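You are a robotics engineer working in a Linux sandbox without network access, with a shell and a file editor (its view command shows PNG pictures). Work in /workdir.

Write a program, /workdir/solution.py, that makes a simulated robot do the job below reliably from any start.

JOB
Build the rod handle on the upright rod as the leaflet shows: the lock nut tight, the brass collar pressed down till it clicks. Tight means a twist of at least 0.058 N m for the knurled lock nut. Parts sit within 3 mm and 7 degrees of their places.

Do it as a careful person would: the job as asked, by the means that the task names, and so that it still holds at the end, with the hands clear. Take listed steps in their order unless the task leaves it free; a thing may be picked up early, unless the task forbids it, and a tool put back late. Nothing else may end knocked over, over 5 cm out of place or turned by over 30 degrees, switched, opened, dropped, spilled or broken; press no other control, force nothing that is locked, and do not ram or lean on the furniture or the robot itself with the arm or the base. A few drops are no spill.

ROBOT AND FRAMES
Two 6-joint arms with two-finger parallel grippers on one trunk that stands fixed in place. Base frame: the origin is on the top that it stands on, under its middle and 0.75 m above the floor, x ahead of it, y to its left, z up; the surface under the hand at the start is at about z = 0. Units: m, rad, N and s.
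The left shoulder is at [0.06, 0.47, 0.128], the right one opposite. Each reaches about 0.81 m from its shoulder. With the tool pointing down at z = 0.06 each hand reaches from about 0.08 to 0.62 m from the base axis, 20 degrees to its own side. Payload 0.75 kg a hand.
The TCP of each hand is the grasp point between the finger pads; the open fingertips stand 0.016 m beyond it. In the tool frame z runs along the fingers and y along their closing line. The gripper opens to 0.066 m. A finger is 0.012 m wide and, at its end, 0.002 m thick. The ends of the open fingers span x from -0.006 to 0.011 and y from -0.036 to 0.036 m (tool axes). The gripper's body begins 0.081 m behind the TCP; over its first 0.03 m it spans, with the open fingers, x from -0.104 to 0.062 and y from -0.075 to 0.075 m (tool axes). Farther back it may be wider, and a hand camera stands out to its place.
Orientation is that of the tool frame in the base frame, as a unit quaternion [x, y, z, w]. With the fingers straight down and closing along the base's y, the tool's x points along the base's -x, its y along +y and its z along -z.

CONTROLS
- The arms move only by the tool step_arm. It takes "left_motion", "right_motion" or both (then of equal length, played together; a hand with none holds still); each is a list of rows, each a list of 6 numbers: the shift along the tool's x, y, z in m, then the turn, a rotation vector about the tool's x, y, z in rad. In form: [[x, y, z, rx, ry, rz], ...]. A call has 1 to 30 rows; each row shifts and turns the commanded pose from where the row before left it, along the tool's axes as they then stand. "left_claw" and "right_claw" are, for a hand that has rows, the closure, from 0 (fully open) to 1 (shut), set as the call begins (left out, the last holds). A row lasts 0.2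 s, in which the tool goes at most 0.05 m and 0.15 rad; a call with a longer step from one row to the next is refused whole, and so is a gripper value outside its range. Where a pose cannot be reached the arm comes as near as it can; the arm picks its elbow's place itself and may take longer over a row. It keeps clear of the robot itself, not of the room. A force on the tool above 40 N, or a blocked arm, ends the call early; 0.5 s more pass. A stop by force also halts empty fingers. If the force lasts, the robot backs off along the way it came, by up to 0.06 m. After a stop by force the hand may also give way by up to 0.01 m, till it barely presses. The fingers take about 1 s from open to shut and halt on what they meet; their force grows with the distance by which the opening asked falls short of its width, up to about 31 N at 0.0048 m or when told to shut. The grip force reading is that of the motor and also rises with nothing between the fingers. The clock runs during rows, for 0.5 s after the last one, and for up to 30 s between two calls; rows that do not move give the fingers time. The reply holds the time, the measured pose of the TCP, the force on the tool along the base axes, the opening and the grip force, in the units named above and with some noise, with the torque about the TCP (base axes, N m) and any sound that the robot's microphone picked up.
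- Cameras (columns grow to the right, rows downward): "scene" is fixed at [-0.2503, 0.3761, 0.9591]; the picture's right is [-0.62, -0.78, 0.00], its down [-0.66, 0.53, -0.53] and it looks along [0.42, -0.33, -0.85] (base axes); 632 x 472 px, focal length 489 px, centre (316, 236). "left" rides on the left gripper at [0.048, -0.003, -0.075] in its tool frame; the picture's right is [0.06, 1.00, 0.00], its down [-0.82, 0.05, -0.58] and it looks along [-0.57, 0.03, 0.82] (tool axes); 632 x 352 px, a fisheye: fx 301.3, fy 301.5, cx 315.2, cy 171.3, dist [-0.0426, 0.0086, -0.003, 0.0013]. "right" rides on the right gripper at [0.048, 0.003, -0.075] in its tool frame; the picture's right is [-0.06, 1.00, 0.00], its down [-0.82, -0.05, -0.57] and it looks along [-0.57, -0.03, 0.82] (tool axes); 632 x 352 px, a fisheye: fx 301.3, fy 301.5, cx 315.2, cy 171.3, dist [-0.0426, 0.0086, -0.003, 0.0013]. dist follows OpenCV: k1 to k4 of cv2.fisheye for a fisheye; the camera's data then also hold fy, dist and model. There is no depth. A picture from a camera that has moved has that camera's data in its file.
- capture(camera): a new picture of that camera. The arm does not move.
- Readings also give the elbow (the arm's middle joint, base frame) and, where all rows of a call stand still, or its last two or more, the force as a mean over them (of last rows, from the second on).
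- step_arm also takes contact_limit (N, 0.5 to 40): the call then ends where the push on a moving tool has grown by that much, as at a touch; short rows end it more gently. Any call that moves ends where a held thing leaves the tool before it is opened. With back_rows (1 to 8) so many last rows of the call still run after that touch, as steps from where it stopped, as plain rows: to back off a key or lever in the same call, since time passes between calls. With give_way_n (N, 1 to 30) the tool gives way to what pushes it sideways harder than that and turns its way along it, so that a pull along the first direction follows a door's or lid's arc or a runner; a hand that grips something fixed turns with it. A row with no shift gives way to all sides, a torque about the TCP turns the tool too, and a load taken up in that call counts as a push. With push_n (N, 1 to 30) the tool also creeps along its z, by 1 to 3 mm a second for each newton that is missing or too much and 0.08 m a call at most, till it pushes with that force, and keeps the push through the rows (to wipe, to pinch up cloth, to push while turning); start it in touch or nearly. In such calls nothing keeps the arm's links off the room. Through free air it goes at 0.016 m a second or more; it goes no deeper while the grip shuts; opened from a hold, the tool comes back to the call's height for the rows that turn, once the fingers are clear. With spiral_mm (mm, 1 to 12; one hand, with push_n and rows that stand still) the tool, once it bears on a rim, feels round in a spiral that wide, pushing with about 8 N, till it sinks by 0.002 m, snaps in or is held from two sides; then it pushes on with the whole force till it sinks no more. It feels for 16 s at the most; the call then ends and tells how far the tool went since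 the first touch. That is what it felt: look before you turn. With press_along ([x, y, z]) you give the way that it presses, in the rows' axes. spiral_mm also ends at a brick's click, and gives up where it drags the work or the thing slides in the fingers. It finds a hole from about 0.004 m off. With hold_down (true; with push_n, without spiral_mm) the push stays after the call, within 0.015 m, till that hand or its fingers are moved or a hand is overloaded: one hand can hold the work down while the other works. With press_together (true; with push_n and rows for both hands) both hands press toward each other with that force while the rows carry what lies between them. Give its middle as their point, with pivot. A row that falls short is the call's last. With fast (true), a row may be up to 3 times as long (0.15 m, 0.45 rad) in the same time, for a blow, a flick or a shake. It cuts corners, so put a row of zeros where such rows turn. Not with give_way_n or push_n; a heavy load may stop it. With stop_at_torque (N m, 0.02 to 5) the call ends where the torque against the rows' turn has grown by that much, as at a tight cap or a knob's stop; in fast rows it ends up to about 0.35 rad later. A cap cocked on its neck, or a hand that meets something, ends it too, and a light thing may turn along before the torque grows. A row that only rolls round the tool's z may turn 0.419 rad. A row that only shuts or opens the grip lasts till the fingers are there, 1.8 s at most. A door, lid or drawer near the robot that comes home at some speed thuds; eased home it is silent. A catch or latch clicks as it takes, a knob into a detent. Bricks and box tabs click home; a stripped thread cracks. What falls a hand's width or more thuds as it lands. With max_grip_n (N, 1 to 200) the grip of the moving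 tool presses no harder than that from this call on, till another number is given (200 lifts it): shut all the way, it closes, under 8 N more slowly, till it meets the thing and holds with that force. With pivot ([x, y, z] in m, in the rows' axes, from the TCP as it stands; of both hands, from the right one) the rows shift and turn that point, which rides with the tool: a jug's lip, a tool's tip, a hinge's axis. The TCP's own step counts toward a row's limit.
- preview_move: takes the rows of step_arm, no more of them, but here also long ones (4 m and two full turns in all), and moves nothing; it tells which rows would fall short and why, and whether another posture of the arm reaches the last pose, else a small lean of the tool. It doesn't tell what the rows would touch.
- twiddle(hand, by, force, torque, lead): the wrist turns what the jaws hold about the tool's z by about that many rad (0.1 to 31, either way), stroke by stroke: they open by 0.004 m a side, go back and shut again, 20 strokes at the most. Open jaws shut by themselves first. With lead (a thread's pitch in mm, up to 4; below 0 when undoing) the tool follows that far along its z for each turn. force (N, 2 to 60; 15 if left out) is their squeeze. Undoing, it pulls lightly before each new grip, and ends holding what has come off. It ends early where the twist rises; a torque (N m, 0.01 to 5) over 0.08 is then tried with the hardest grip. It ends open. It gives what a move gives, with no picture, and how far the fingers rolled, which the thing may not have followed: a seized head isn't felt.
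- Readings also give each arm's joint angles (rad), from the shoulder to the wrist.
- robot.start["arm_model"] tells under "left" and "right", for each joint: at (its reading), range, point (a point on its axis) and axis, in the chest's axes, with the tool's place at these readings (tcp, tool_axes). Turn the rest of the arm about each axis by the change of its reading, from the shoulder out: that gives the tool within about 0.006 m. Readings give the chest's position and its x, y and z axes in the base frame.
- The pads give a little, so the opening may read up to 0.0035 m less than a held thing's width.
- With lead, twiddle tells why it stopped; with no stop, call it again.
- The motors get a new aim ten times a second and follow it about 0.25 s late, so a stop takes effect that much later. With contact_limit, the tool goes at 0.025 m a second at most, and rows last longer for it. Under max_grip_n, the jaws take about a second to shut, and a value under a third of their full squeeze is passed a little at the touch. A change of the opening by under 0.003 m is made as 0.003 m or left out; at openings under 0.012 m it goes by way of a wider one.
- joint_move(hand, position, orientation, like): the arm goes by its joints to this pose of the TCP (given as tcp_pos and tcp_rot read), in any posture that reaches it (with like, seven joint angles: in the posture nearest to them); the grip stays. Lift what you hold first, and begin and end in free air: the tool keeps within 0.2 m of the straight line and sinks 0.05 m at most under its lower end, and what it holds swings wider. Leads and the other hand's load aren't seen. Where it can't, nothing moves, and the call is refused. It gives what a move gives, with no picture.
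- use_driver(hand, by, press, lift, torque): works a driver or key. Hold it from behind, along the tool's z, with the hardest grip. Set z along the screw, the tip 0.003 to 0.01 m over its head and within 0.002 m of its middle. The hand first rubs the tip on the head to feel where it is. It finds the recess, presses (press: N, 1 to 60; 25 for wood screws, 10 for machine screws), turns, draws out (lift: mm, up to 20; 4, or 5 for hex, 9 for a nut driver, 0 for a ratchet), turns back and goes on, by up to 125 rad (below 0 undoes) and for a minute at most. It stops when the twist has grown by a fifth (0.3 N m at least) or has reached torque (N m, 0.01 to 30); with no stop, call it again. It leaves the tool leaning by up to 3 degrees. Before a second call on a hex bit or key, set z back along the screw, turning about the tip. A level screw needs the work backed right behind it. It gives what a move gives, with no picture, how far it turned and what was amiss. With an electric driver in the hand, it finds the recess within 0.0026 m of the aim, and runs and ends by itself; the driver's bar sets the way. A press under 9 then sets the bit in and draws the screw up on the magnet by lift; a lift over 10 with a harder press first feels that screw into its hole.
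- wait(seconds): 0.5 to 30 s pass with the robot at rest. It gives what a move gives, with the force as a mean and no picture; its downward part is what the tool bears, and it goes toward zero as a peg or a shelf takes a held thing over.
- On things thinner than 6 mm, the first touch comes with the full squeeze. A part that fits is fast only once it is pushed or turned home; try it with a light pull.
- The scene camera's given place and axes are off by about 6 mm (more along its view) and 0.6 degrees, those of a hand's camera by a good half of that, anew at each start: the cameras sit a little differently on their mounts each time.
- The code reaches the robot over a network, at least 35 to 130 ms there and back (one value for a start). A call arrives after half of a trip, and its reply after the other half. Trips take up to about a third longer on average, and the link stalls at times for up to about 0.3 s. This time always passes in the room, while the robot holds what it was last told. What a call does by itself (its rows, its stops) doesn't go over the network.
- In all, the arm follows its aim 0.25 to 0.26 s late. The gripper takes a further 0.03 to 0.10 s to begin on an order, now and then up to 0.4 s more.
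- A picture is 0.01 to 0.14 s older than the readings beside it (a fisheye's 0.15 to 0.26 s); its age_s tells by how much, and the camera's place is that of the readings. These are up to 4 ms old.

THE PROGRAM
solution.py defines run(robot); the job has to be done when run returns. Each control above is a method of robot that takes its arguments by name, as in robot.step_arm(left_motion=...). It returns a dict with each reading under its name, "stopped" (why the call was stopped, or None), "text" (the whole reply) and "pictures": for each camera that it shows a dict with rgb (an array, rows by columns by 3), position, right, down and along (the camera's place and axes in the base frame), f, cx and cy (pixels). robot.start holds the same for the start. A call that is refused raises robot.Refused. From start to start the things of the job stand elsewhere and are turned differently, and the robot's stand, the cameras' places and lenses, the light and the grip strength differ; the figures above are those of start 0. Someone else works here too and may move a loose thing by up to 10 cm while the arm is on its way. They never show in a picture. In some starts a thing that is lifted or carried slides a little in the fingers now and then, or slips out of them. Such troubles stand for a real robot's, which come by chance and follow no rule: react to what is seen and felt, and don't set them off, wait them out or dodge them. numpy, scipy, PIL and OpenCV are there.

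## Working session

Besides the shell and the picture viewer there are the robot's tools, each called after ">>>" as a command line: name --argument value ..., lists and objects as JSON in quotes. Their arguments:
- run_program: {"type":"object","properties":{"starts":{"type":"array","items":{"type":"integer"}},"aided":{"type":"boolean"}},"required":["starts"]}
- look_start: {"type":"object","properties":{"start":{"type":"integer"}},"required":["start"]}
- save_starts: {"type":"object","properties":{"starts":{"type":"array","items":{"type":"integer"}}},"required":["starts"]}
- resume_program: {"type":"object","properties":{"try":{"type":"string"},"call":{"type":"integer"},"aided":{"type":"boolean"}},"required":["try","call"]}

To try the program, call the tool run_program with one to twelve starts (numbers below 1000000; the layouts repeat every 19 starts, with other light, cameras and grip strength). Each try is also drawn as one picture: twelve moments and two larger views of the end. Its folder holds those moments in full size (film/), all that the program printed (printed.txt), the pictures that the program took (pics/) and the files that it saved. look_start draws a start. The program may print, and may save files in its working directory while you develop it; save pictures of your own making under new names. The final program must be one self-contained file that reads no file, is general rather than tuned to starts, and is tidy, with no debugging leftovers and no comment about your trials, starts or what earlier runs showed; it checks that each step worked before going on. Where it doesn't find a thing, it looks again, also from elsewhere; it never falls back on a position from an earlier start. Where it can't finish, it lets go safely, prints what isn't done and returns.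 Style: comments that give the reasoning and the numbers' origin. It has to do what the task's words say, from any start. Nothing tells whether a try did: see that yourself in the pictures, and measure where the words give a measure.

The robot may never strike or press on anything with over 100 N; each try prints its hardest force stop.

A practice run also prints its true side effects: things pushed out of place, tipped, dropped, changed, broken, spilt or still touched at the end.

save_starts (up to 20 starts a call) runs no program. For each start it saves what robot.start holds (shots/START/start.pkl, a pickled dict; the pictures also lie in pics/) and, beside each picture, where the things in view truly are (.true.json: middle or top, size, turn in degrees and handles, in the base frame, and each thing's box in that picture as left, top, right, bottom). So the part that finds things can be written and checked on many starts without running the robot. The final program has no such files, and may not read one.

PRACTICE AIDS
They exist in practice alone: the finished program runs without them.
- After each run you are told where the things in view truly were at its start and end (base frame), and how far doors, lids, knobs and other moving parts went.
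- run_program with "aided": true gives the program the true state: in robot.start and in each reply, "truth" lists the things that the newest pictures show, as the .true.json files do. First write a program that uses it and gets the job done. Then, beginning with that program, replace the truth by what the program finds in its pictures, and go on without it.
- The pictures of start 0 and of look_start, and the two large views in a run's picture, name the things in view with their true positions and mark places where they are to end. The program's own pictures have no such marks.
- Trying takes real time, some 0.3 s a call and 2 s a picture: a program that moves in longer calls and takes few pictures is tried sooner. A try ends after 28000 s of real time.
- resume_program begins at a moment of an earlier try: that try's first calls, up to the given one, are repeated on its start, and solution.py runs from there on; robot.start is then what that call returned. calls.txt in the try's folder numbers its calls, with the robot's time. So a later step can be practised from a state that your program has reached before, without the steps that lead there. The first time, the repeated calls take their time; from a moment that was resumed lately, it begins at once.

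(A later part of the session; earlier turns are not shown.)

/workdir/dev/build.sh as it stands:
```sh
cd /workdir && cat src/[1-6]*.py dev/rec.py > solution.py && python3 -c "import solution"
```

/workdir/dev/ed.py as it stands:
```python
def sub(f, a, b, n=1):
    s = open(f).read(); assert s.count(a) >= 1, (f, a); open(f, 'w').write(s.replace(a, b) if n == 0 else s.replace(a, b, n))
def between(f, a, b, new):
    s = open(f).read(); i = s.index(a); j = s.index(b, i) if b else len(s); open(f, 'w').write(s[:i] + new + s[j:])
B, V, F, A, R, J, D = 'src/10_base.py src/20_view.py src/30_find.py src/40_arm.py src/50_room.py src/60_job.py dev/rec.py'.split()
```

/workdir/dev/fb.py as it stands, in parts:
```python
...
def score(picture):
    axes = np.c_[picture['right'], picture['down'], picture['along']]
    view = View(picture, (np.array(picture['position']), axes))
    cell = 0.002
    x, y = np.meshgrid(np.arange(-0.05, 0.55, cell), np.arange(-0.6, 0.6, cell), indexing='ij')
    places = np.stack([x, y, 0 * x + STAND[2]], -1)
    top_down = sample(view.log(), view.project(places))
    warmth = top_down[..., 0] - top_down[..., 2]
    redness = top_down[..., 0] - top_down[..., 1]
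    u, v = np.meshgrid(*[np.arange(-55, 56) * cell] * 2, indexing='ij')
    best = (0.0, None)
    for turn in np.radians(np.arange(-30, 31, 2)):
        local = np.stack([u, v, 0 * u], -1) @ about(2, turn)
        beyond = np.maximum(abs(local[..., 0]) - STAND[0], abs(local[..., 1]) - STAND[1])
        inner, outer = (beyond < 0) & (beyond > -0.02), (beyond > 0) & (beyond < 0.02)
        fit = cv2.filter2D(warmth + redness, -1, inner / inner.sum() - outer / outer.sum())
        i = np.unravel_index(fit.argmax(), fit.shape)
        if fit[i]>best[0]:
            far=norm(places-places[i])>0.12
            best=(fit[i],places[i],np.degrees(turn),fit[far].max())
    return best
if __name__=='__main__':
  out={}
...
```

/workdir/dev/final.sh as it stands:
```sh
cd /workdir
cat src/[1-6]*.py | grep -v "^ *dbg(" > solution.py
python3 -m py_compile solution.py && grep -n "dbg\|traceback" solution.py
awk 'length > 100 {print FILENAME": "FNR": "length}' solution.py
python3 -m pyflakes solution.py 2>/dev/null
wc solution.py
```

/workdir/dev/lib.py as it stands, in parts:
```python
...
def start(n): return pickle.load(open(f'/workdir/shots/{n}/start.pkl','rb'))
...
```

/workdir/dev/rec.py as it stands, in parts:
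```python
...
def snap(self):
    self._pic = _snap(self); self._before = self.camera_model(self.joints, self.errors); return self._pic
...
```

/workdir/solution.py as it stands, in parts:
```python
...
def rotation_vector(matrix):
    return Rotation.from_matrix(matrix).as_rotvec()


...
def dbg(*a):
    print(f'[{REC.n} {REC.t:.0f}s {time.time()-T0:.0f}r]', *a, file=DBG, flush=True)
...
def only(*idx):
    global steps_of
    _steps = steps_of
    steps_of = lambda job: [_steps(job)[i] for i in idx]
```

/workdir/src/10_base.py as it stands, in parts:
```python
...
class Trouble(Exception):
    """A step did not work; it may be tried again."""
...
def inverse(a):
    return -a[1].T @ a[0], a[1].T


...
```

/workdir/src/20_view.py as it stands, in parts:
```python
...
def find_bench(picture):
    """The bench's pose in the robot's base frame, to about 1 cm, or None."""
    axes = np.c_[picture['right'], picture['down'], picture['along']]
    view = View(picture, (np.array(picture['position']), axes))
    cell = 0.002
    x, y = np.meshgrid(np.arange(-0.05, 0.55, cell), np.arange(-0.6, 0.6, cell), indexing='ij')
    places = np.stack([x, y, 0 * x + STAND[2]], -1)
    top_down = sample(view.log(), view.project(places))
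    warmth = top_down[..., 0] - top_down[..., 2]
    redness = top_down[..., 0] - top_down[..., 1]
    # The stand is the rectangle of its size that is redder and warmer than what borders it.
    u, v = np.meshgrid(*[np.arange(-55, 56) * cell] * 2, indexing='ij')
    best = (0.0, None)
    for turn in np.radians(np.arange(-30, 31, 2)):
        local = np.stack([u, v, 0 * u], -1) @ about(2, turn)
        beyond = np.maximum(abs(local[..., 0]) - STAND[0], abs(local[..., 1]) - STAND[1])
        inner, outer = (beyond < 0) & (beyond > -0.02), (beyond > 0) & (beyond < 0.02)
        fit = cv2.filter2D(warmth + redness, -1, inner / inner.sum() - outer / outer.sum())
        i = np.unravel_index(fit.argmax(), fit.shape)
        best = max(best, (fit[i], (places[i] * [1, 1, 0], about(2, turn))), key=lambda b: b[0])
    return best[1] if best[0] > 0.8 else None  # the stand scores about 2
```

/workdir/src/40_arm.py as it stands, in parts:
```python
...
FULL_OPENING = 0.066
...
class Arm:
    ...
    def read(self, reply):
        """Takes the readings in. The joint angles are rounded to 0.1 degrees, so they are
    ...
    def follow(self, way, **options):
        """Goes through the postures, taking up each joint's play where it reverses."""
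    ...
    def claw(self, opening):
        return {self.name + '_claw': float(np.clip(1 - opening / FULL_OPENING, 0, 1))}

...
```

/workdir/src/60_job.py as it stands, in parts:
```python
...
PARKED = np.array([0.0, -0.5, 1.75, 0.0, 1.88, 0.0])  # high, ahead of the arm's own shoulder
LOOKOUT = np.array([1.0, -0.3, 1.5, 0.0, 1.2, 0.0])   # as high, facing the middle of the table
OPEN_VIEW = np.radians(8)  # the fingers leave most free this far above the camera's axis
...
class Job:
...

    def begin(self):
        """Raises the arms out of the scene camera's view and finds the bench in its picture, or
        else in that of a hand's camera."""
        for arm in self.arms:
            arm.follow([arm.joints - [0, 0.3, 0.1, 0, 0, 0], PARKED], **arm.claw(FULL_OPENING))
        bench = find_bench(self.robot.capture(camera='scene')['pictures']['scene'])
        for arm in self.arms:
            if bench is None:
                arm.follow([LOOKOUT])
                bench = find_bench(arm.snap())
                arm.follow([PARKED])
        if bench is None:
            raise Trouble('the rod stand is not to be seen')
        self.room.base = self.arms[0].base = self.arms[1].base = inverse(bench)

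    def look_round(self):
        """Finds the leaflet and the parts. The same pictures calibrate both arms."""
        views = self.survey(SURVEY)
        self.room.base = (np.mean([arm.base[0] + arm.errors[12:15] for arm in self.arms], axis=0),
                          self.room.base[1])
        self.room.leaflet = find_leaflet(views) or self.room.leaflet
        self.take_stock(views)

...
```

```bash
cd /workdir; cat dev/rec.py; python3 - <<'E'
exec(open('dev/ed.py').read())
sub(V,'''    """The bench's pose in the robot's base frame, to about 1 cm, or None."""''','''    """How clearly the stand is seen (1.6 to 2.2 in full view, other things get under 0.8), and
    the bench's pose in the robot's base frame, to about 1 cm."""''')
sub(V,'''    return best[1] if best[0] > 0.8 else None  # the stand scores about 2
''','''    return best
''')
sub(J,"LOOKOUT = np.array([1.0, -0.3, 1.5, 0.0, 1.2, 0.0])   # as high, facing the middle of the table","LOOKOUT = np.array([1.3, -0.4, 1.65, 0.0, 2.0, 0.0])  # as high, facing the middle of the table")
between(J,"    def begin(self):","    def look_round",'''    def begin(self):
        """Raises the arms and finds the bench in a scene picture. While an arm hides it, the arms
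        turn, one at a time, and their own cameras look as well."""
        def from_scene():
            return find_bench(self.robot.capture(camera='scene')['pictures']['scene'])

        for arm in self.arms:
            arm.follow([arm.joints - [0, 0.3, 0.1, 0, 0, 0], PARKED], **arm.claw(FULL_OPENING))
        sights = [find_bench(self.robot.start['pictures']['scene']), from_scene()]
        for arm in self.arms:
            if all(clearness < 1.4 for clearness, _ in sights):
                arm.follow([LOOKOUT])
                sights += [find_bench(arm.snap()), from_scene()]
                arm.follow([PARKED])
        clearness, bench = max(sights, key=lambda sight: sight[0])
        if clearness < 0.8:
            raise Trouble('the rod stand is not to be seen')
        self.room.base = self.arms[0].base = self.arms[1].base = inverse(bench)

''')
E
```

```text
# ---- development only ----
import pickle, time, traceback, zlib
np.set_printoptions(suppress=True, linewidth=200, precision=4)
class _Log:
    f = open('log.pkl', 'wb')
    def append(s, e): pickle.dump(e, s.f); s.f.flush()
LOG = _Log()
T0 = time.time()
class Rec:
    def __init__(s, robot):
        s._r = robot; s.start = robot.start; s.Refused = robot.Refused; s.truth = robot.start.get('truth'); s.n = 0; s.t = 0
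    def __getattr__(s, name):
        def call(**kw):
            r = getattr(s._r, name)(**kw); s.n += 1; s.t = r.get('time', s.t)
            if name == 'capture' and r.get('truth'): s.truth = r['truth']
            LOG.append(dict(call=name, kw=kw, n=s.n, r={k: v for k, v in r.items() if k != 'pictures'}))
            ex = [l for l in r['text'].split('\n') if not l.startswith(('left_', 'right_', 'time', 'chest', 'right joints', 'left joints', 'taken'))]
            if ex: dbg('   >>', name, ex)
            return r
        return call
DBG = open('debug.txt', 'w')
REC = None
def dbg(*a):
    print(f'[{REC.n} {REC.t:.0f}s {time.time()-T0:.0f}r]', *a, file=DBG, flush=True)
_look = Arm.look
_snap = Arm.snap
def snap(self):
    self._pic = _snap(self); self._before = self.camera_model(self.joints, self.errors); return self._pic
Arm.snap = snap
def look(self, bare_from):
    v = _look(self, bare_from); picture, before = self._pic, self._before
    v.n = REC.n
    LOG.append(dict(call='view', n=REC.n, arm=self.name, picture=picture, pose=v.pose, before=before, free=np.packbits(v.free), truth=REC.truth, held=self.held and (self.held.kind, self.held.centre, self.held.axis),
                    hand=self.hand(), joints=self.joints, opening=self.opening, top=bare_from, base=self.base, coh=self.camera_on_hand, matches=v.matches))
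    dbg('   look', self.name, 'matches', v.matches, 'corr', ((v.pose[0] - before[0]) * 1e3).round(1), np.degrees(rotation_vector(v.pose[1] @ before[1].T)).round(2))
    return v
Arm.look = look
_run = run
def run(robot):
    global REC
    REC = Rec(robot)
    _run(REC)
    import resource; dbg('END cpu', time.process_time(), 'rss', resource.getrusage(0).ru_maxrss / 1e3)
NAMES = {s.name: k for k, s in SHAPES.items()}
ORIGIN = {}
def truths(kind=None):
    out = []
    for t in REC.truth or []:
        if t['name'] in ('rod stand', 'rod work board'):
            c = np.array(t['centre'])
            if t['name'] in ORIGIN and norm(ORIGIN[t['name']] - c) > 0: dbg('   MOVED', t['name'], c, t['yaw'], t['tilt'])
            ORIGIN[t['name']] = c
    for t in REC.truth or []:
        if t['name'] in NAMES and kind in (None, NAMES[t['name']]) and 'rod stand' in ORIGIN:
            out.append((NAMES[t['name']], np.array(t['centre']) - ORIGIN['rod stand'] * [1, 1, 0], t))
    return out
def versus(tag, p):
    T = truths(p.kind); s = ''
    if T:
        k, c, t = min(T, key=lambda x: norm(x[1] - p.centre)); s = f"err {((p.centre - c) * 1e3).round(1)} true tilt {t['tilt']} yaw {t['yaw']}"
    dbg('  ', tag, p.kind, (p.centre * 1e3).round(1), 'tilt %.1f score %.2f' % (np.degrees(angle_between(p.axis, UP)), p.score), s)
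def wrap(cls, name, after):
    f = getattr(cls, name)
    def g(self, *a, **k):
        r = f(self, *a, **k); after(self, r, *a, **k); return r
    setattr(cls, name, g)
wrap(Job, 'single_out', lambda j, r, kind: versus('SINGLED', r))
def _after_measure(j, r, arm):
    versus('measure moved %.1f lean %.0f op %.1f' % (r * 1e3, np.degrees(np.arctan2(arm.held.axis[0], -arm.held.axis[2])), arm.opening * 1e3), arm.carried())
    LOG.append(dict(call='fit', n=REC.n, part=(arm.held.kind, arm.carried().centre, arm.carried().axis)))
wrap(Job, 'measure', _after_measure)
wrap(Job, 'plan', lambda j, g, p: dbg('   plan', p.kind, p.centre, g and (g.arm.name, round(g.worth, 1), g.pose[1][:, 2].round(2), g.arm.solve(g.pose).round(1))))
wrap(Job, 'take_stock', lambda j, r, *a: dbg('   stock', [(p.kind, round(float(p.score), 2)) for p in r], len(j.room.loose)))
wrap(Arm, 'settle', lambda a, r, pose, point, *x: dbg('   settle', 'OFF' * int(r > 0.0025), (norm(a.jacobian(a.joints)[:3] @ a.strain) * 1e3).round(1), ((a.hand()[0] + a.hand()[1] @ point - pose[0] - pose[1] @ point) * 1e3).round(1)))
wrap(Arm, 'follow', lambda a, r, *x, **k: a.held and norm(a.carried().foot[:2]) < 0.01 and dbg('      foot', (a.carried().foot * 1e3).round(1), a.reply[a.name + '_ft_force']))
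wrap(Job, 'find_on_rod', lambda j, r, arm, kind, foot, **k: (LOG.append(dict(call='onrod', n=REC.n, kind=kind, foot=foot)), dbg('STACK', kind, r and (round((r.foot[2] - foot) * 1e3, 1), round(r.score, 2)), [(k, c * 1e3, t['tilt'], t['foot_top_z']) for k, c, t in sorted(truths(), key=lambda x: x[1][2]) if norm(c[:2]) < 0.02][-1:])))
def _state(job):
    P = lambda p: p and (p.kind, p.centre, p.axis, p.score)
    return dict(arms=[{k: (P(v) if k == 'held' else v) for k, v in a.__dict__.items() if k not in ('robot', 'reply')} for a in job.arms],
                room={k: ([P(p) for p in v] if k == 'loose' else v) for k, v in job.room.__dict__.items()}, out=[a.name for a in job.out])
STEP = [0]
def _after_step(job, r, *a):
    STEP[0] += 1; dbg('CHECKPOINT', STEP[0], a[1:]); pickle.dump((STEP[0], _state(job)), open(f'state{REC.n}.pkl', 'wb'))
wrap(Job, 'persist', _after_step)
def resume(path, only=None):
    """Skips to the step after a checkpoint."""
    global steps_of
    _steps = steps_of
    def steps_of(job):
        n, s = pickle.load(open(path, 'rb')); STEP[0] = n
        for a, d in zip(job.arms, s['arms']): a.__dict__.update(d); a.held = d['held'] and Part(*d['held'])
        job.room.__dict__.update(s['room']); job.room.loose = [Part(*p) for p in s['room']['loose']]
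        job.out = {a for a in job.arms if a.name in s['out']}
        return _steps(job)[n:] if only is None else [_steps(job)[i] for i in only]
def only(*idx):
    global steps_of
    _steps = steps_of
    steps_of = lambda job: [_steps(job)[i] for i in idx]
```

```bash
cd /workdir; sh dev/build.sh; cat >> solution.py <<'E'
only(0,1,2)
_fb=find_bench
def find_bench(p):
    r=_fb(p); dbg('BENCH', 'hand' if p.get('dist') is not None else 'scene', r[0], r[1][0], np.degrees(rotation_vector(r[1][1])))
    return r if p.get('dist') is not None else (0.1, r[1])
E
```

```text
(no output)
```

>>> run_program --starts '[93,31,47,101]' --aided true

```text
start 93: the program ran to its end; ended at 159 s after 108 calls; force stops 0; side effects: none; picture: runs/033_start93/film.png
truly, at the start (base frame, m): rubber butt ring middle [0.135, 0.107, 0.016], turned 116.0 degrees; pale cork ring middle [0.088, 0.228, 0.006], turned -139.0 degrees; pale cork ring middle [0.275, 0.023, 0.016], turned 116.0 degrees; dark cork ring middle [0.189, 0.086, 0.016], turned -45.0 degrees; pale cork ring middle [0.313, -0.143, 0.012], turned -109.0 degrees; dark cork ring middle [0.065, 0.109, 0.016], turned -142.0 degrees; reel seat middle [0.258, -0.233, 0.043], turned -7.0 degrees; sliding hood middle [0.08, -0.291, 0.017], turned -67.0 degrees; dark cork ring middle [0.272, 0.229, 0.006], turned -37.0 degrees; pale cork ring middle [0.163, 0.16, 0.016], turned -90.0 degrees; cork nose cone middle [0.328, -0.021, 0.01], turned -153.0 degrees; knurled lock nut middle [0.191, -0.287, 0.016], turned 103.0 degrees; brass collar middle [0.018, -0.175, 0.005], turned -174.0 degrees; leaflet middle [0.507, -0.374, 0.133], turned -97.0 degrees; rod stand middle [0.183, -0.1,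 0.125], turned -90.0 degrees; rod work board middle [0.183, -0.1, 0.008], turned -90.0 degrees
truly, at the end (base frame, m): rubber butt ring middle [0.183, -0.1, 0.042], turned 174.0 degrees; pale cork ring middle [0.088, 0.228, 0.006], turned -139.0 degrees; pale cork ring middle [0.275, 0.023, 0.016], turned 116.0 degrees; dark cork ring middle [0.189, 0.086, 0.016], turned -45.0 degrees; pale cork ring middle [0.313, -0.143, 0.012], turned -109.0 degrees; dark cork ring middle [0.065, 0.109, 0.016], turned -142.0 degrees; reel seat middle [0.258, -0.233, 0.043], turned -7.0 degrees; sliding hood middle [0.08, -0.291, 0.017], turned -67.0 degrees; dark cork ring middle [0.272, 0.229, 0.006], turned -37.0 degrees; pale cork ring middle [0.163, 0.16, 0.016], turned -90.0 degrees; cork nose cone middle [0.328, -0.021, 0.01], turned -153.0 degrees; knurled lock nut middle [0.191, -0.287, 0.016], turned 103.0 degrees; brass collar middle [0.018, -0.175, 0.005], turned -174.0 degrees; leaflet middle [0.507, -0.374, 0.133], turned -97.0 degrees
The handle is built.

start 31: the program ran to its end; ended at 159 s after 109 calls; force stops 0; side effects: none; picture: runs/033_start31/film.png
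truly, at the start (base frame, m): rubber butt ring middle [0.148, 0.217, 0.016], turned -75.0 degrees; pale cork ring middle [0.029, 0.103, 0.006], turned 129.0 degrees; pale cork ring middle [0.271, 0.182, 0.016], turned 84.0 degrees; dark cork ring middle [0.098, 0.332, 0.016], turned -33.0 degrees; pale cork ring middle [0.33, 0.359, 0.006], turned 158.0 degrees; dark cork ring middle [0.018, 0.324, 0.006], turned -150.0 degrees; reel seat middle [0.368, -0.016, 0.012], turned 69.0 degrees; sliding hood middle [0.018, -0.128, 0.007], turned 89.0 degrees; dark cork ring middle [0.31, 0.272, 0.013], turned -163.0 degrees; pale cork ring middle [0.141, 0.27, 0.016], turned -23.0 degrees; cork nose cone middle [0.311, 0.089, 0.017], turned -162.0 degrees; knurled lock nut middle [0.157, -0.113, 0.016], turned 17.0 degrees; brass collar middle [0.143, -0.211, 0.015], turned -112.0 degrees; paint box middle [0.449, -0.64, 0.008], turned -175.0 degrees; art brush middle [0.634, -0.638, 0.126], turned 140.0 degrees; art brush middle [0.644, -0.632, 0.126], turned 108.0 degrees
truly, at the end (base frame, m): rubber butt ring middle [0.183, 0.05, 0.042], turned -49.0 degrees; pale cork ring middle [0.029, 0.103, 0.006], turned 129.0 degrees; pale cork ring middle [0.271, 0.182, 0.016], turned 84.0 degrees; dark cork ring middle [0.098, 0.332, 0.016], turned -33.0 degrees; dark cork ring middle [0.018, 0.324, 0.006], turned -150.0 degrees; reel seat middle [0.368, -0.016, 0.012], turned 69.0 degrees; sliding hood middle [0.018, -0.128, 0.007], turned 89.0 degrees; dark cork ring middle [0.31, 0.272, 0.013], turned -162.0 degrees; pale cork ring middle [0.141, 0.27, 0.016], turned -22.0 degrees; cork nose cone middle [0.311, 0.088, 0.017], turned -161.0 degrees; knurled lock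 nut middle [0.157, -0.113, 0.016], turned 17.0 degrees; brass collar middle [0.143, -0.211, 0.015], turned -112.0 degrees; paint box middle [0.449, -0.64, 0.008], turned -175.0 degrees; leaflet middle [0.509, -0.197, 0.133], turned -93.0 degrees
The handle is built.

start 47: the program ran to its end; ended at 193 s after 130 calls; force stops 0; side effects: none; picture: runs/033_start47/film.png
truly, at the start (base frame, m): rubber butt ring middle [0.208, 0.194, 0.016], turned -106.0 degrees; pale cork ring middle [0.151, 0.155, 0.016], turned -173.0 degrees; pale cork ring middle [0.277, 0.255, 0.016], turned -11.0 degrees; dark cork ring middle [0.034, 0.162, 0.006], turned 71.0 degrees; pale cork ring middle [0.335, 0.115, 0.006], turned 176.0 degrees; dark cork ring middle [0.088, 0.233, 0.016], turned -105.0 degrees; reel seat middle [0.285, -0.074, 0.043], turned 75.0 degrees; sliding hood middle [0.205, -0.253, 0.017], turned 115.0 degrees; dark cork ring middle [0.279, 0.077, 0.016], turned 3.0 degrees; pale cork ring middle [0.03, 0.324, 0.006], turned 59.0 degrees; cork nose cone middle [0.275, -0.208, 0.02], turned 70.0 degrees; knurled lock nut middle [0.097, -0.215, 0.016], turned -88.0 degrees; brass collar middle [0.205, -0.144, 0.015], turned -143.0 degrees; rod stand middle [0.183, 0.0, 0.125], turned -90.0 degrees; rod work board middle [0.183, 0.0, 0.008], turned -90.0 degrees; leaflet middle [0.478, -0.275, 0.133], turned -94.0 degrees
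truly, at the end (base frame, m): rubber butt ring middle [0.183, 0.0, 0.042], turned -134.0 degrees; pale cork ring middle [0.151, 0.155, 0.016], turned -173.0 degrees; pale cork ring middle [0.277, 0.255, 0.016], turned -11.0 degrees; dark cork ring middle [0.034, 0.162, 0.006], turned 71.0 degrees; pale cork ring middle [0.335, 0.115, 0.006], turned 176.0 degrees; dark cork ring middle [0.088, 0.233, 0.016], turned -105.0 degrees; reel seat middle [0.285, -0.074, 0.043], turned 75.0 degrees; sliding hood middle [0.205, -0.253, 0.017], turned 115.0 degrees; dark cork ring middle [0.279, 0.077, 0.016], turned 3.0 degrees; pale cork ring middle [0.03, 0.324, 0.006], turned 59.0 degrees; cork nose cone middle [0.275, -0.208, 0.02], turned 70.0 degrees; knurled lock nut middle [0.097, -0.215, 0.016], turned -88.0 degrees; brass collar middle [0.205, -0.144, 0.015], turned -143.0 degrees; leaflet middle [0.478, -0.275, 0.133], turned -94.0 degrees; paint box middle [0.449, -0.69, 0.008], turned -175.0 degrees
The handle is built.

start 101: the program ran to its end; ended at 173 s after 125 calls; force stops 0; side effects: none; picture: runs/033_start101/film.png
truly, at the start (base frame, m): rubber butt ring middle [0.109, 0.178, 0.016], turned -52.0 degrees; pale cork ring middle [0.021, 0.174, 0.006], turned 57.0 degrees; pale cork ring middle [0.253, 0.264, 0.016], turned 38.0 degrees; dark cork ring middle [0.093, 0.278, 0.016], turned -60.0 degrees; pale cork ring middle [0.31, 0.082, 0.013], turned 30.0 degrees; dark cork ring middle [0.021, 0.24, 0.006], turned -147.0 degrees; reel seat middle [0.321, 0.017, 0.033], turned 113.0 degrees; sliding hood middle [0.177, -0.174, 0.017], turned 76.0 degrees; dark cork ring middle [0.264, 0.185, 0.016], turned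 59.0 degrees; pale cork ring middle [0.026, 0.319, 0.006], turned 157.0 degrees; cork nose cone middle [0.312, -0.235, 0.016], turned 148.0 degrees; knurled lock nut middle [0.189, -0.268, 0.016], turned 52.0 degrees; brass collar middle [0.091, -0.255, 0.015], turned 27.0 degrees; leaflet middle [0.503, -0.24, 0.133], turned -79.0 degrees; paint box middle [0.449, -0.69, 0.008], turned -175.0 degrees; tall glass middle [0.651, -0.701, 0.075], turned 90.0 degrees
truly, at the end (base frame, m): rubber butt ring middle [0.183, 0.0, 0.042], turned -35.0 degrees; pale cork ring middle [0.021, 0.174, 0.006], turned 57.0 degrees; pale cork ring middle [0.253, 0.264, 0.016], turned 38.0 degrees; dark cork ring middle [0.093, 0.278, 0.016], turned -60.0 degrees; pale cork ring middle [0.31, 0.082, 0.013], turned 30.0 degrees; dark cork ring middle [0.021, 0.24, 0.006], turned -147.0 degrees; reel seat middle [0.321, 0.017, 0.033], turned 113.0 degrees; sliding hood middle [0.177, -0.174, 0.017], turned 76.0 degrees; dark cork ring middle [0.264, 0.185, 0.016], turned 59.0 degrees; pale cork ring middle [0.026, 0.319, 0.006], turned 157.0 degrees; cork nose cone middle [0.312, -0.235, 0.016], turned 148.0 degrees; knurled lock nut middle [0.189, -0.268, 0.016], turned 52.0 degrees; brass collar middle [0.091, -0.255, 0.015], turned 27.0 degrees; leaflet middle [0.503, -0.24, 0.133], turned -79.0 degrees; paint box middle [0.449, -0.69, 0.008], turned -175.0 degrees
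The handle is built.
```

```bash
cd /workdir; for d in runs/033*; do echo $d; grep "BENCH\|stock" $d/debug.txt | cut -c1-230| head -8; grep "look left" $d/debug.txt | head -2;  grep "look right" $d/debug.txt | head -2; done; ls runs/033_start93/pics | head -20 | tr '\n' ' '
```

```text
runs/033_start101
[2 4s 4r] BENCH scene 1.918857 [0.176 0.02  0.   ] [0. 0. 0.]
[3 4s 6r] BENCH scene 1.9163861 [0.176 0.02  0.   ] [0. 0. 0.]
[6 8s 10r] BENCH hand 1.9539568 [0.152 0.018 0.   ] [ 0.  0. -2.]
[7 8s 12r] BENCH scene 1.8869786 [0.176 0.018 0.   ] [0. 0. 0.]
[63 74s 155r]    stock [('rubber', 1.63), ('seat', 1.4), ('dark', 1.46), ('pale', 1.43), ('dark', 1.63), ('hood', 1.64), ('cone', 1.55), ('pale', 1.18), ('pale', 1.57), ('nut', 1.6), ('pale', 1.65), ('dark', 1.77), ('collar', 1.63
[70 116s 191r]    stock [('rubber', 1.73)] 14
[11 16s 20r]    look left matches 274 corr [-12.2  10.4  -1.4] [ 2.92 -0.17 -1.47]
[14 20s 26r]    look left matches 348 corr [-22.7  -5.3  -8.3] [-0.33 -3.02 -0.4 ]
[39 48s 62r]    look right matches 374 corr [-30.1  14.5   4.3] [ 2.48  1.26 -3.36]
[42 52s 67r]    look right matches 377 corr [-3.9  1.2  3.2] [0.18 0.57 0.27]
runs/033_start31
[2 4s 4r] BENCH scene 1.9603668 [0.168 0.068 0.   ] [0. 0. 0.]
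[3 4s 6r] BENCH scene 1.9596978 [0.168 0.068 0.   ] [0. 0. 0.]
[6 8s 10r] BENCH hand 1.9148779 [0.166 0.062 0.   ] [ 0.  0. -2.]
[7 8s 12r] BENCH scene 1.9061464 [0.168 0.068 0.   ] [0. 0. 0.]
[63 72s 162r]    stock [('seat', 1.33), ('pale', 1.5), ('pale', 1.54), ('rubber', 1.68), ('cone', 1.37), ('nut', 1.54), ('dark', 1.67), ('dark', 1.53), ('pale', 1.61), ('pale', 1.64), ('dark', 1.7), ('hood', 1.64), ('collar', 1.5)
[70 113s 200r]    stock [('rubber', 1.69), ('pale', 1.66)] 13
[11 16s 20r]    look left matches 423 corr [-14.2   9.7   7.5] [0.43 0.01 0.22]
[14 20s 25r]    look left matches 388 corr [-7.2 -1.9 -5.9] [ 0.16 -0.41 -0.48]
[39 47s 63r]    look right matches 331 corr [-18.    9.1   4. ] [ 0.95 -0.5  -2.83]
[42 50s 68r]    look right matches 372 corr [-5.8  1.9  1.6] [ 0.33 -0.48  0.39]
runs/033_start47
[2 6s 5r] BENCH scene 1.685911 [0.194 0.004 0.   ] [0. 0. 0.]
[3 6s 7r] BENCH scene 1.6948191 [0.194 0.004 0.   ] [0. 0. 0.]
[6 11s 12r] BENCH hand 1.9276431 [ 0.19  -0.004  0.   ] [0. 0. 0.]
[7 11s 14r] BENCH scene 1.6750511 [0.194 0.004 0.   ] [0. 0. 0.]
[63 79s 148r]    stock [('pale', 1.57), ('seat', 1.52), ('rubber', 1.58), ('cone', 1.48), ('dark', 1.68), ('dark', 1.69), ('pale', 1.52), ('pale', 1.62), ('hood', 1.54), ('dark', 1.73), ('nut', 1.59), ('pale', 1.55), ('collar', 1.
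[70 114s 186r]    stock [('pale', 1.52), ('rubber', 1.77)] 13
[76 124s 203r]    stock [('pale', 1.68), ('pale', 1.57), ('rubber', 1.75), ('pale', 1.75), ('dark', 1.83), ('dark', 1.75)] 13
[83 138s 223r]    stock [('rubber', 1.72), ('pale', 1.76)] 13
[11 19s 23r]    look left matches 436 corr [14.8  5.3  7.9] [-0.01  1.9  -1.01]
[14 23s 28r]    look left matches 377 corr [ 2.5 -2.9  1.2] [-0.41  0.47 -0.08]
[39 52s 65r]    look right matches 480 corr [15.3 -5.6  0.5] [-0.46  2.37 -0.77]
[42 56s 71r]    look right matches 379 corr [-4.6  2.8  0. ] [ 0.18 -0.53 -0.03]
runs/033_start93
[2 6s 5r] BENCH scene 1.7632266 [ 0.178 -0.094  0.   ] [0. 0. 0.]
[3 6s 7r] BENCH scene 0.38641253 [ 0.422 -0.478  0.   ] [ 0.  0. -4.]
[6 11s 12r] BENCH hand 1.6408403 [ 0.152 -0.116  0.   ] [0. 0. 0.]
[7 11s 13r] BENCH scene 0.386069 [ 0.422 -0.478  0.   ] [ 0.  0. -4.]
[63 78s 145r]    stock [('pale', 1.52), ('rubber', 1.65), ('seat', 1.4), ('pale', 1.66), ('dark', 1.62), ('pale', 1.54), ('cone', 1.69), ('hood', 1.47), ('nut', 1.56), ('pale', 1.48), ('dark', 1.63), ('dark', 1.74), ('collar', 1.5
[70 113s 181r]    stock [('rubber', 1.67), ('pale', 1.48), ('dark', 1.81)] 13
[11 19s 22r]    look left matches 461 corr [-23.3 -17.6  -5.7] [3.   1.18 1.09]
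[14 23s 26r]    look left matches 328 corr [ 0.7 -2.  -1.1] [-0.22  0.25 -0.02]
[39 52s 64r]    look right matches 262 corr [-17.3 -10.9 -15.9] [-2.14 -0.25  1.55]
[42 56s 69r]    look right matches 227 corr [-6.9  1.6 -3.3] [ 0.72 -0.22  0.5 ]
000_left.json 000_left.png 000_right.json 000_right.png 000_scene.json 000_scene.png 004_scene.json 004_scene.png 007_left.json 007_left.png 008_scene.json 008_scene.png 013_left.json 013_left.png 016_left.json 016_left.png 020_left.json 020_left.png 023_left.json 023_left.png 
```

```bash
cd /workdir; sh dev/final.sh; cp solution.py keep_034.py
```

```text
 1736 11093 88463 solution.py
```

>>> run_program --starts '[108,109,110,111,112,113,114,115]'

```text
start 108: the program ran to its end; ended at 1050 s after 813 calls; force stops 0; side effects: none; picture: runs/034_start108/film.png
truly, at the start (base frame, m): rubber butt ring middle [0.124, 0.181, 0.016], turned 150.0 degrees; pale cork ring middle [0.023, 0.081, 0.006], turned -106.0 degrees; pale cork ring middle [0.281, -0.061, 0.016], turned -33.0 degrees; dark cork ring middle [0.163, 0.095, 0.016], turned -90.0 degrees; pale cork ring middle [0.214, 0.061, 0.016], turned -100.0 degrees; dark cork ring middle [0.109, 0.095, 0.016], turned 164.0 degrees; reel seat middle [0.253, -0.208, 0.043], turned -99.0 degrees; sliding hood middle [0.185, -0.223, 0.017], turned -63.0 degrees; dark cork ring middle [0.3, 0.167, 0.016], turned 106.0 degrees; pale cork ring middle [0.029, 0.19, 0.006], turned -65.0 degrees; cork nose cone middle [0.316, -0.119, 0.015], turned 95.0 degrees; knurled lock nut middle [0.126, 0.035, 0.016], turned -145.0 degrees; brass collar middle [0.144, -0.28, 0.015], turned -84.0 degrees; leaflet middle [0.457, -0.338, 0.133], turned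 -93.0 degrees; rod stand middle [0.183, -0.1, 0.125], turned -90.0 degrees; rod work board middle [0.183, -0.1, 0.008], turned -90.0 degrees
truly, at the end (base frame, m): rubber butt ring middle [0.183, -0.1, 0.042], turned -132.0 degrees; pale cork ring middle [0.183, -0.099, 0.197], turned -110.0 degrees; pale cork ring middle [0.183, -0.1, 0.067], turned -17.0 degrees; dark cork ring middle [0.183, -0.099, 0.08], turned -13.0 degrees; pale cork ring middle [0.183, -0.1, 0.054], turned -44.0 degrees; dark cork ring middle [0.183, -0.1, 0.184], turned -118.0 degrees; reel seat middle [0.183, -0.099, 0.145], turned -113.0 degrees; sliding hood middle [0.183, -0.099, 0.156], turned -48.0 degrees; dark cork ring middle [0.183, -0.099, 0.105], turned 143.0 degrees; pale cork ring middle [0.183, -0.099, 0.092], turned -43.0 degrees; cork nose cone middle [0.183, -0.099, 0.213], turned 51.0 degrees; knurled lock nut middle [0.183, -0.099, 0.169], turned -98.0 degrees; brass collar middle [0.183, -0.1, 0.228], turned -159.0 degrees; leaflet middle [0.457, -0.338, 0.133], turned -93.0 degrees
The handle is built.

start 109: the program ran to its end; ended at 1068 s after 773 calls; force stops 0; side effects: none; picture: runs/034_start109/film.png
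truly, at the start (base frame, m): rubber butt ring middle [0.046, 0.275, 0.006], turned 14.0 degrees; pale cork ring middle [0.043, 0.164, 0.006], turned -119.0 degrees; pale cork ring middle [0.316, 0.04, 0.012], turned -112.0 degrees; dark cork ring middle [0.163, 0.145, 0.016], turned -90.0 degrees; pale cork ring middle [0.264, 0.132, 0.016], turned 108.0 degrees; dark cork ring middle [0.095, 0.183, 0.016], turned 79.0 degrees; reel seat middle [0.27, -0.26, 0.043], turned -83.0 degrees; sliding hood middle [0.205, -0.247, 0.017], turned 33.0 degrees; dark cork ring middle [0.25, -0.164, 0.016], turned -88.0 degrees; pale cork ring middle [0.079, 0.102, 0.016], turned 98.0 degrees; cork nose cone middle [0.32, -0.272, 0.015], turned 169.0 degrees; knurled lock nut middle [0.026, -0.251, 0.006], turned 72.0 degrees; brass collar middle [0.08, -0.309, 0.015], turned -101.0 degrees; leaflet middle [0.469, -0.285, 0.133], turned -95.0 degrees; rod stand middle [0.183, -0.05, 0.125], turned -90.0 degrees; rod work board middle [0.183, -0.05, 0.008], turned -90.0 degrees
truly, at the end (base frame, m): rubber butt ring middle [0.183, -0.051, 0.042], turned -155.0 degrees; pale cork ring middle [0.183, -0.05, 0.067], turned 137.0 degrees; pale cork ring middle [0.183, -0.05, 0.197], turned 138.0 degrees; dark cork ring middle [0.183, -0.051, 0.08], turned -14.0 degrees; pale cork ring middle [0.183, -0.051, 0.054], turned 153.0 degrees; dark cork ring middle [0.183, -0.051, 0.184], turned -145.0 degrees; reel seat middle [0.183, -0.051, 0.145], turned -109.0 degrees; sliding hood middle [0.183, -0.05, 0.156], turned -74.0 degrees; dark cork ring middle [0.183, -0.051, 0.105], turned -83.0 degrees; pale cork ring middle [0.183, -0.05, 0.092], turned 177.0 degrees; cork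 nose cone middle [0.183, -0.051, 0.213], turned -54.0 degrees; knurled lock nut middle [0.183, -0.051, 0.169], turned -128.0 degrees; brass collar middle [0.183, -0.051, 0.228], turned 151.0 degrees; leaflet middle [0.469, -0.285, 0.133], turned -95.0 degrees; paint box middle [0.449, -0.74, 0.008], turned -175.0 degrees
The handle is built.

start 110: the program ran to its end; ended at 1095 s after 810 calls; force stops 0; side effects: none; picture: runs/034_start110/film.png
truly, at the start (base frame, m): rubber butt ring middle [0.104, 0.21, 0.016], turned -120.0 degrees; pale cork ring middle [0.041, 0.195, 0.006], turned -20.0 degrees; pale cork ring middle [0.335, 0.061, 0.006], turned 113.0 degrees; dark cork ring middle [0.185, 0.278, 0.016], turned 148.0 degrees; pale cork ring middle [0.288, 0.288, 0.016], turned -128.0 degrees; dark cork ring middle [0.026, 0.284, 0.006], turned -19.0 degrees; reel seat middle [0.208, -0.256, 0.043], turned -162.0 degrees; sliding hood middle [0.156, -0.262, 0.017], turned -150.0 degrees; dark cork ring middle [0.283, 0.146, 0.016], turned -119.0 degrees; pale cork ring middle [0.028, 0.134, 0.006], turned -41.0 degrees; cork nose cone middle [0.281, -0.188, 0.02], turned 9.0 degrees; knurled lock nut middle [0.055, -0.226, 0.012], turned 180.0 degrees; brass collar middle [0.208, -0.161, 0.015], turned -128.0 degrees; rod stand middle [0.183, 0.0, 0.125], turned -90.0 degrees; rod work board middle [0.183, 0.0, 0.008], turned -90.0 degrees; leaflet middle [0.472, -0.233, 0.133], turned -82.0 degrees
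truly, at the end (base frame, m): rubber butt ring middle [0.183, -0.001, 0.042], turned -43.0 degrees; pale cork ring middle [0.184, 0.0, 0.092], turned -146.0 degrees; pale cork ring middle [0.183, -0.001, 0.054], turned 135.0 degrees; dark cork ring middle [0.183, 0.0, 0.105], turned -144.0 degrees; pale cork ring middle [0.183, -0.001, 0.067], turned -73.0 degrees; dark cork ring middle [0.183, 0.0, 0.184], turned 174.0 degrees; reel seat middle [0.184, 0.0, 0.144], turned 134.0 degrees; sliding hood middle [0.184, 0.0, 0.156], turned 146.0 degrees; dark cork ring middle [0.183, 0.0, 0.08], turned -85.0 degrees; pale cork ring middle [0.183, 0.0, 0.196], turned -129.0 degrees; cork nose cone middle [0.183, 0.0, 0.213], turned -6.0 degrees; brass collar middle [0.183, 0.0, 0.228], turned -145.0 degrees; leaflet middle [0.472, -0.233, 0.133], turned -82.0 degrees; paint box middle [0.449, -0.69, 0.008], turned -175.0 degrees
Trying again: the brass collar is no longer where it was
The handle is built.

start 111: the program ran to its end; ended at 1254 s after 1063 calls; force stops 0; side effects: none; picture: runs/034_start111/film.png
truly, at the start (base frame, m): rubber butt ring middle [0.03, -0.119, 0.006], turned -136.0 degrees; pale cork ring middle [0.176, 0.012, 0.016], turned 153.0 degrees; pale cork ring middle [0.309, 0.138, 0.014], turned 149.0 degrees; dark cork ring middle [0.208, 0.178, 0.016], turned 93.0 degrees; pale cork ring middle [0.225, 0.058, 0.016], turned 170.0 degrees; dark cork ring middle [0.112, 0.145, 0.016], turned 77.0 degrees; reel seat middle [0.386, -0.119, 0.012], turned 118.0 degrees; sliding hood middle [0.165, -0.305, 0.017], turned 73.0 degrees; dark cork ring middle [0.345, 0.001, 0.006], turned -21.0 degrees; pale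 cork ring middle [0.082, 0.094, 0.016], turned -41.0 degrees; cork nose cone middle [0.242, -0.252, 0.02], turned 11.0 degrees; knurled lock nut middle [0.118, -0.296, 0.016], turned 159.0 degrees; brass collar middle [0.147, -0.353, 0.015], turned -4.0 degrees; steel parts dish middle [0.629, 0.5, 0.021], turned 90.0 degrees; leaflet middle [0.511, -0.354, 0.133], turned -87.0 degrees; rod stand middle [0.183, -0.1, 0.125], turned -90.0 degrees
truly, at the end (base frame, m): rubber butt ring middle [0.182, -0.099, 0.042], turned -65.0 degrees; pale cork ring middle [0.182, -0.099, 0.067], turned 111.0 degrees; pale cork ring middle [0.181, -0.099, 0.196], turned 47.0 degrees; dark cork ring middle [0.182, -0.099, 0.105], turned 178.0 degrees; pale cork ring middle [0.182, -0.099, 0.054], turned 151.0 degrees; dark cork ring middle [0.182, -0.099, 0.184], turned 178.0 degrees; reel seat middle [0.182, -0.099, 0.144], turned -160.0 degrees; sliding hood middle [0.181, -0.099, 0.156], turned 8.0 degrees; dark cork ring middle [0.182, -0.099, 0.08], turned -1.0 degrees; pale cork ring middle [0.182, -0.099, 0.092], turned -29.0 degrees; cork nose cone middle [0.181, -0.099, 0.213], turned -34.0 degrees; knurled lock nut middle [0.182, -0.099, 0.169], turned -78.0 degrees; brass collar middle [0.182, -0.099, 0.228], turned -112.0 degrees; leaflet middle [0.511, -0.354, 0.133], turned -87.0 degrees
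Trying again: the rubber butt ring does not go on
Trying again: the rubber butt ring does not go on
The handle is built.

start 112: the program ran to its end; ended at 1251 s after 1022 calls; force stops 0; side effects: none; picture: runs/034_start112/film.png
truly, at the start (base frame, m): rubber butt ring middle [0.135, 0.107, 0.016], turned 116.0 degrees; pale cork ring middle [0.088, 0.228, 0.006], turned -139.0 degrees; pale cork ring middle [0.275, 0.023, 0.016], turned 116.0 degrees; dark cork ring middle [0.189, 0.086, 0.016], turned -45.0 degrees; pale cork ring middle [0.313, -0.143, 0.012], turned -109.0 degrees; dark cork ring middle [0.065, 0.109, 0.016], turned -142.0 degrees; reel seat middle [0.258, -0.233, 0.043], turned -7.0 degrees; sliding hood middle [0.08, -0.291, 0.017], turned -67.0 degrees; dark cork ring middle [0.272, 0.229, 0.006], turned -37.0 degrees; pale cork ring middle [0.163, 0.16, 0.016], turned -90.0 degrees; cork nose cone middle [0.328, -0.021, 0.01], turned -153.0 degrees; knurled lock nut middle [0.191, -0.287, 0.016], turned 103.0 degrees; brass collar middle [0.018, -0.175, 0.005], turned -174.0 degrees; leaflet middle [0.507, -0.374, 0.133], turned -97.0 degrees; rod stand middle [0.183, -0.1, 0.125], turned -90.0 degrees; rod work board middle [0.183, -0.1, 0.008], turned -90.0 degrees
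truly, at the end (base frame, m): rubber butt ring middle [0.184, -0.101, 0.042], turned -174.0 degrees; pale cork ring middle [0.183, -0.102, 0.092], turned -75.0 degrees; pale cork ring middle [0.184, -0.101, 0.054], turned 150.0 degrees; dark cork ring middle [0.183, -0.102, 0.184], turned 11.0 degrees; pale cork ring middle [0.183, -0.102, 0.196], turned -13.0 degrees; dark cork ring middle [0.184, -0.101, 0.105], turned -97.0 degrees; reel seat middle [0.183, -0.102, 0.144], turned -74.0 degrees; sliding hood middle [0.183, -0.101, 0.156], turned 136.0 degrees; dark cork ring middle [0.183, -0.102, 0.08], turned 26.0 degrees; pale cork ring middle [0.183, -0.101, 0.067], turned -3.0 degrees; cork nose cone middle [0.183, -0.102, 0.213], turned -125.0 degrees; knurled lock nut middle [0.183, -0.102, 0.169], turned 28.0 degrees; brass collar middle [0.183, -0.101, 0.228], turned -42.0 degrees; leaflet middle [0.507, -0.374, 0.133], turned -97.0 degrees
Trying again: the rubber butt ring does not go on
The handle is built.

start 113: the program ran to its end; ended at 969 s after 752 calls; force stops 0; side effects: none; picture: runs/034_start113/film.png
truly, at the start (base frame, m): rubber butt ring middle [0.018, 0.303, 0.006], turned -152.0 degrees; pale cork ring middle [0.175, 0.241, 0.016], turned 91.0 degrees; pale cork ring middle [0.243, 0.222, 0.016], turned -79.0 degrees; dark cork ring middle [0.086, 0.164, 0.016], turned -143.0 degrees; pale cork ring middle [0.345, 0.151, 0.006], turned 130.0 degrees; dark cork ring middle [0.086, 0.3, 0.012], turned 82.0 degrees; reel seat middle [0.302, -0.17, 0.043], turned -117.0 degrees; sliding hood middle [0.031, -0.13, 0.007], turned 96.0 degrees; dark cork ring middle [0.343, 0.005, 0.006], turned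 -169.0 degrees; pale cork ring middle [0.025, 0.181, 0.006], turned -67.0 degrees; cork nose cone middle [0.213, -0.226, 0.02], turned 87.0 degrees; knurled lock nut middle [0.083, -0.17, 0.016], turned -76.0 degrees; brass collar middle [0.135, -0.179, 0.015], turned -172.0 degrees; leaflet middle [0.514, -0.269, 0.133], turned -81.0 degrees; paint box middle [0.449, -0.69, 0.008], turned -175.0 degrees; art brush middle [0.634, -0.688, 0.126], turned 140.0 degrees
truly, at the end (base frame, m): rubber butt ring middle [0.182, -0.001, 0.042], turned 33.0 degrees; pale cork ring middle [0.182, 0.0, 0.092], turned 177.0 degrees; pale cork ring middle [0.182, -0.001, 0.067], turned -10.0 degrees; dark cork ring middle [0.182, 0.0, 0.105], turned -108.0 degrees; pale cork ring middle [0.182, -0.001, 0.054], turned 134.0 degrees; dark cork ring middle [0.182, 0.0, 0.184], turned -118.0 degrees; reel seat middle [0.182, -0.001, 0.144], turned -138.0 degrees; sliding hood middle [0.182, -0.001, 0.156], turned 176.0 degrees; dark cork ring middle [0.182, 0.0, 0.08], turned -152.0 degrees; pale cork ring middle [0.182, 0.0, 0.196], turned 169.0 degrees; cork nose cone middle [0.182, 0.0, 0.213], turned 5.0 degrees; knurled lock nut middle [0.182, -0.001, 0.169], turned -159.0 degrees; brass collar middle [0.182, -0.001, 0.228], turned 107.0 degrees; leaflet middle [0.514, -0.269, 0.133], turned -81.0 degrees; paint box middle [0.449, -0.69, 0.008], turned -175.0 degrees
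The handle is built.

start 114: the program ran to its end; ended at 1531 s after 1164 calls; force stops 0; side effects: none; picture: runs/034_start114/film.png
truly, at the start (base frame, m): rubber butt ring middle [0.204, 0.209, 0.016], turned -93.0 degrees; pale cork ring middle [0.196, 0.264, 0.016], turned -17.0 degrees; pale cork ring middle [0.265, 0.243, 0.016], turned -12.0 degrees; dark cork ring middle [0.077, 0.219, 0.016], turned 7.0 degrees; pale cork ring middle [0.308, -0.031, 0.014], turned -124.0 degrees; dark cork ring middle [0.023, 0.284, 0.006], turned 138.0 degrees; reel seat middle [0.334, -0.203, 0.021], turned -90.0 degrees; sliding hood middle [0.116, -0.209, 0.017], turned 39.0 degrees; dark cork ring middle [0.281, 0.124, 0.016], turned 39.0 degrees; pale cork ring middle [0.019, 0.198, 0.006], turned -40.0 degrees; cork nose cone middle [0.311, -0.093, 0.016], turned 156.0 degrees; knurled lock nut middle [0.057, -0.151, 0.012], turned 176.0 degrees; brass collar middle [0.035, -0.202, 0.005], turned 33.0 degrees; rod stand middle [0.183, 0.0, 0.125], turned -90.0 degrees; rod work board middle [0.183, 0.0, 0.008], turned -90.0 degrees; leaflet middle [0.461, -0.266, 0.133], turned -86.0 degrees
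truly, at the end (base frame, m): rubber butt ring middle [0.183, 0.001, 0.042], turned -6.0 degrees; pale cork ring middle [0.183, 0.001, 0.067], turned 53.0 degrees; pale cork ring middle [0.183, 0.001, 0.054], turned 60.0 degrees; dark cork ring middle [0.183, 0.001, 0.184], turned 104.0 degrees; pale cork ring middle [0.183, 0.001, 0.196], turned -46.0 degrees; dark cork ring middle [0.183, 0.001, 0.105], turned -63.0 degrees; reel seat middle [0.183, 0.001, 0.144], turned 23.0 degrees; sliding hood middle [0.183, 0.001, 0.156], turned -35.0 degrees; dark cork ring middle [0.183, 0.001, 0.08], turned 71.0 degrees; pale cork ring middle [0.183, 0.001, 0.092], turned 177.0 degrees; cork nose cone middle [0.183, 0.001, 0.213], turned -87.0 degrees; knurled lock nut middle [0.183, 0.001, 0.169], turned 98.0 degrees; brass collar middle [0.183, 0.001, 0.228], turned 160.0 degrees; leaflet middle [0.461, -0.266, 0.133], turned -86.0 degrees; paint box middle [0.449, -0.69, 0.008], turned -175.0 degrees
Trying again: no cork nose cone is to be seen
Trying again: no cork nose cone is to be seen
The handle is built.

start 115: the program ran to its end; ended at 1148 s after 862 calls; force stops 0; side effects: none; picture: runs/034_start115/film.png
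truly, at the start (base frame, m): rubber butt ring middle [0.101, 0.233, 0.016], turned -26.0 degrees; pale cork ring middle [0.055, 0.12, 0.013], turned 31.0 degrees; pale cork ring middle [0.342, 0.314, 0.006], turned -86.0 degrees; dark cork ring middle [0.207, 0.247, 0.016], turned -88.0 degrees; pale cork ring middle [0.209, -0.156, 0.016], turned -63.0 degrees; dark cork ring middle [0.021, 0.205, 0.006], turned 45.0 degrees; reel seat middle [0.225, -0.251, 0.043], turned 108.0 degrees; sliding hood middle [0.169, -0.244, 0.017], turned -2.0 degrees; dark cork ring middle [0.272, 0.07, 0.016], turned -110.0 degrees; pale cork ring middle [0.085, 0.326, 0.006], turned 10.0 degrees; cork nose cone middle [0.31, -0.056, 0.017], turned 29.0 degrees; knurled lock nut middle [0.065, -0.232, 0.016], turned 106.0 degrees; brass collar middle [0.12, -0.252, 0.015], turned -118.0 degrees; rod stand middle [0.183, 0.0, 0.125], turned -90.0 degrees; rod work board middle [0.183, 0.0, 0.008], turned -90.0 degrees; leaflet middle [0.471, -0.282, 0.133], turned -87.0 degrees
truly, at the end (base frame, m): rubber butt ring middle [0.183, 0.001, 0.042], turned 113.0 degrees; pale cork ring middle [0.183, 0.001, 0.067], turned 78.0 degrees; pale cork ring middle [0.183, 0.001, 0.054], turned -39.0 degrees; dark cork ring middle [0.183, 0.001, 0.105], turned -11.0 degrees; pale cork ring middle [0.183, 0.001, 0.092], turned 78.0 degrees; dark cork ring middle [0.183, 0.001, 0.184], turned -117.0 degrees; reel seat middle [0.183, 0.001, 0.144], turned 74.0 degrees; sliding hood middle [0.183, 0.0, 0.156], turned -78.0 degrees; dark cork ring middle [0.183, 0.001, 0.079], turned -75.0 degrees; pale cork ring middle [0.183, 0.001, 0.196], turned -162.0 degrees; cork nose cone middle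 [0.183, 0.001, 0.213], turned 129.0 degrees; knurled lock nut middle [0.183, 0.001, 0.169], turned 159.0 degrees; brass collar middle [0.183, 0.001, 0.228], turned 160.0 degrees; leaflet middle [0.471, -0.282, 0.133], turned -87.0 degrees; paint box middle [0.449, -0.69, 0.008], turned -175.0 degrees
Trying again: there is no free way
The handle is built.
```

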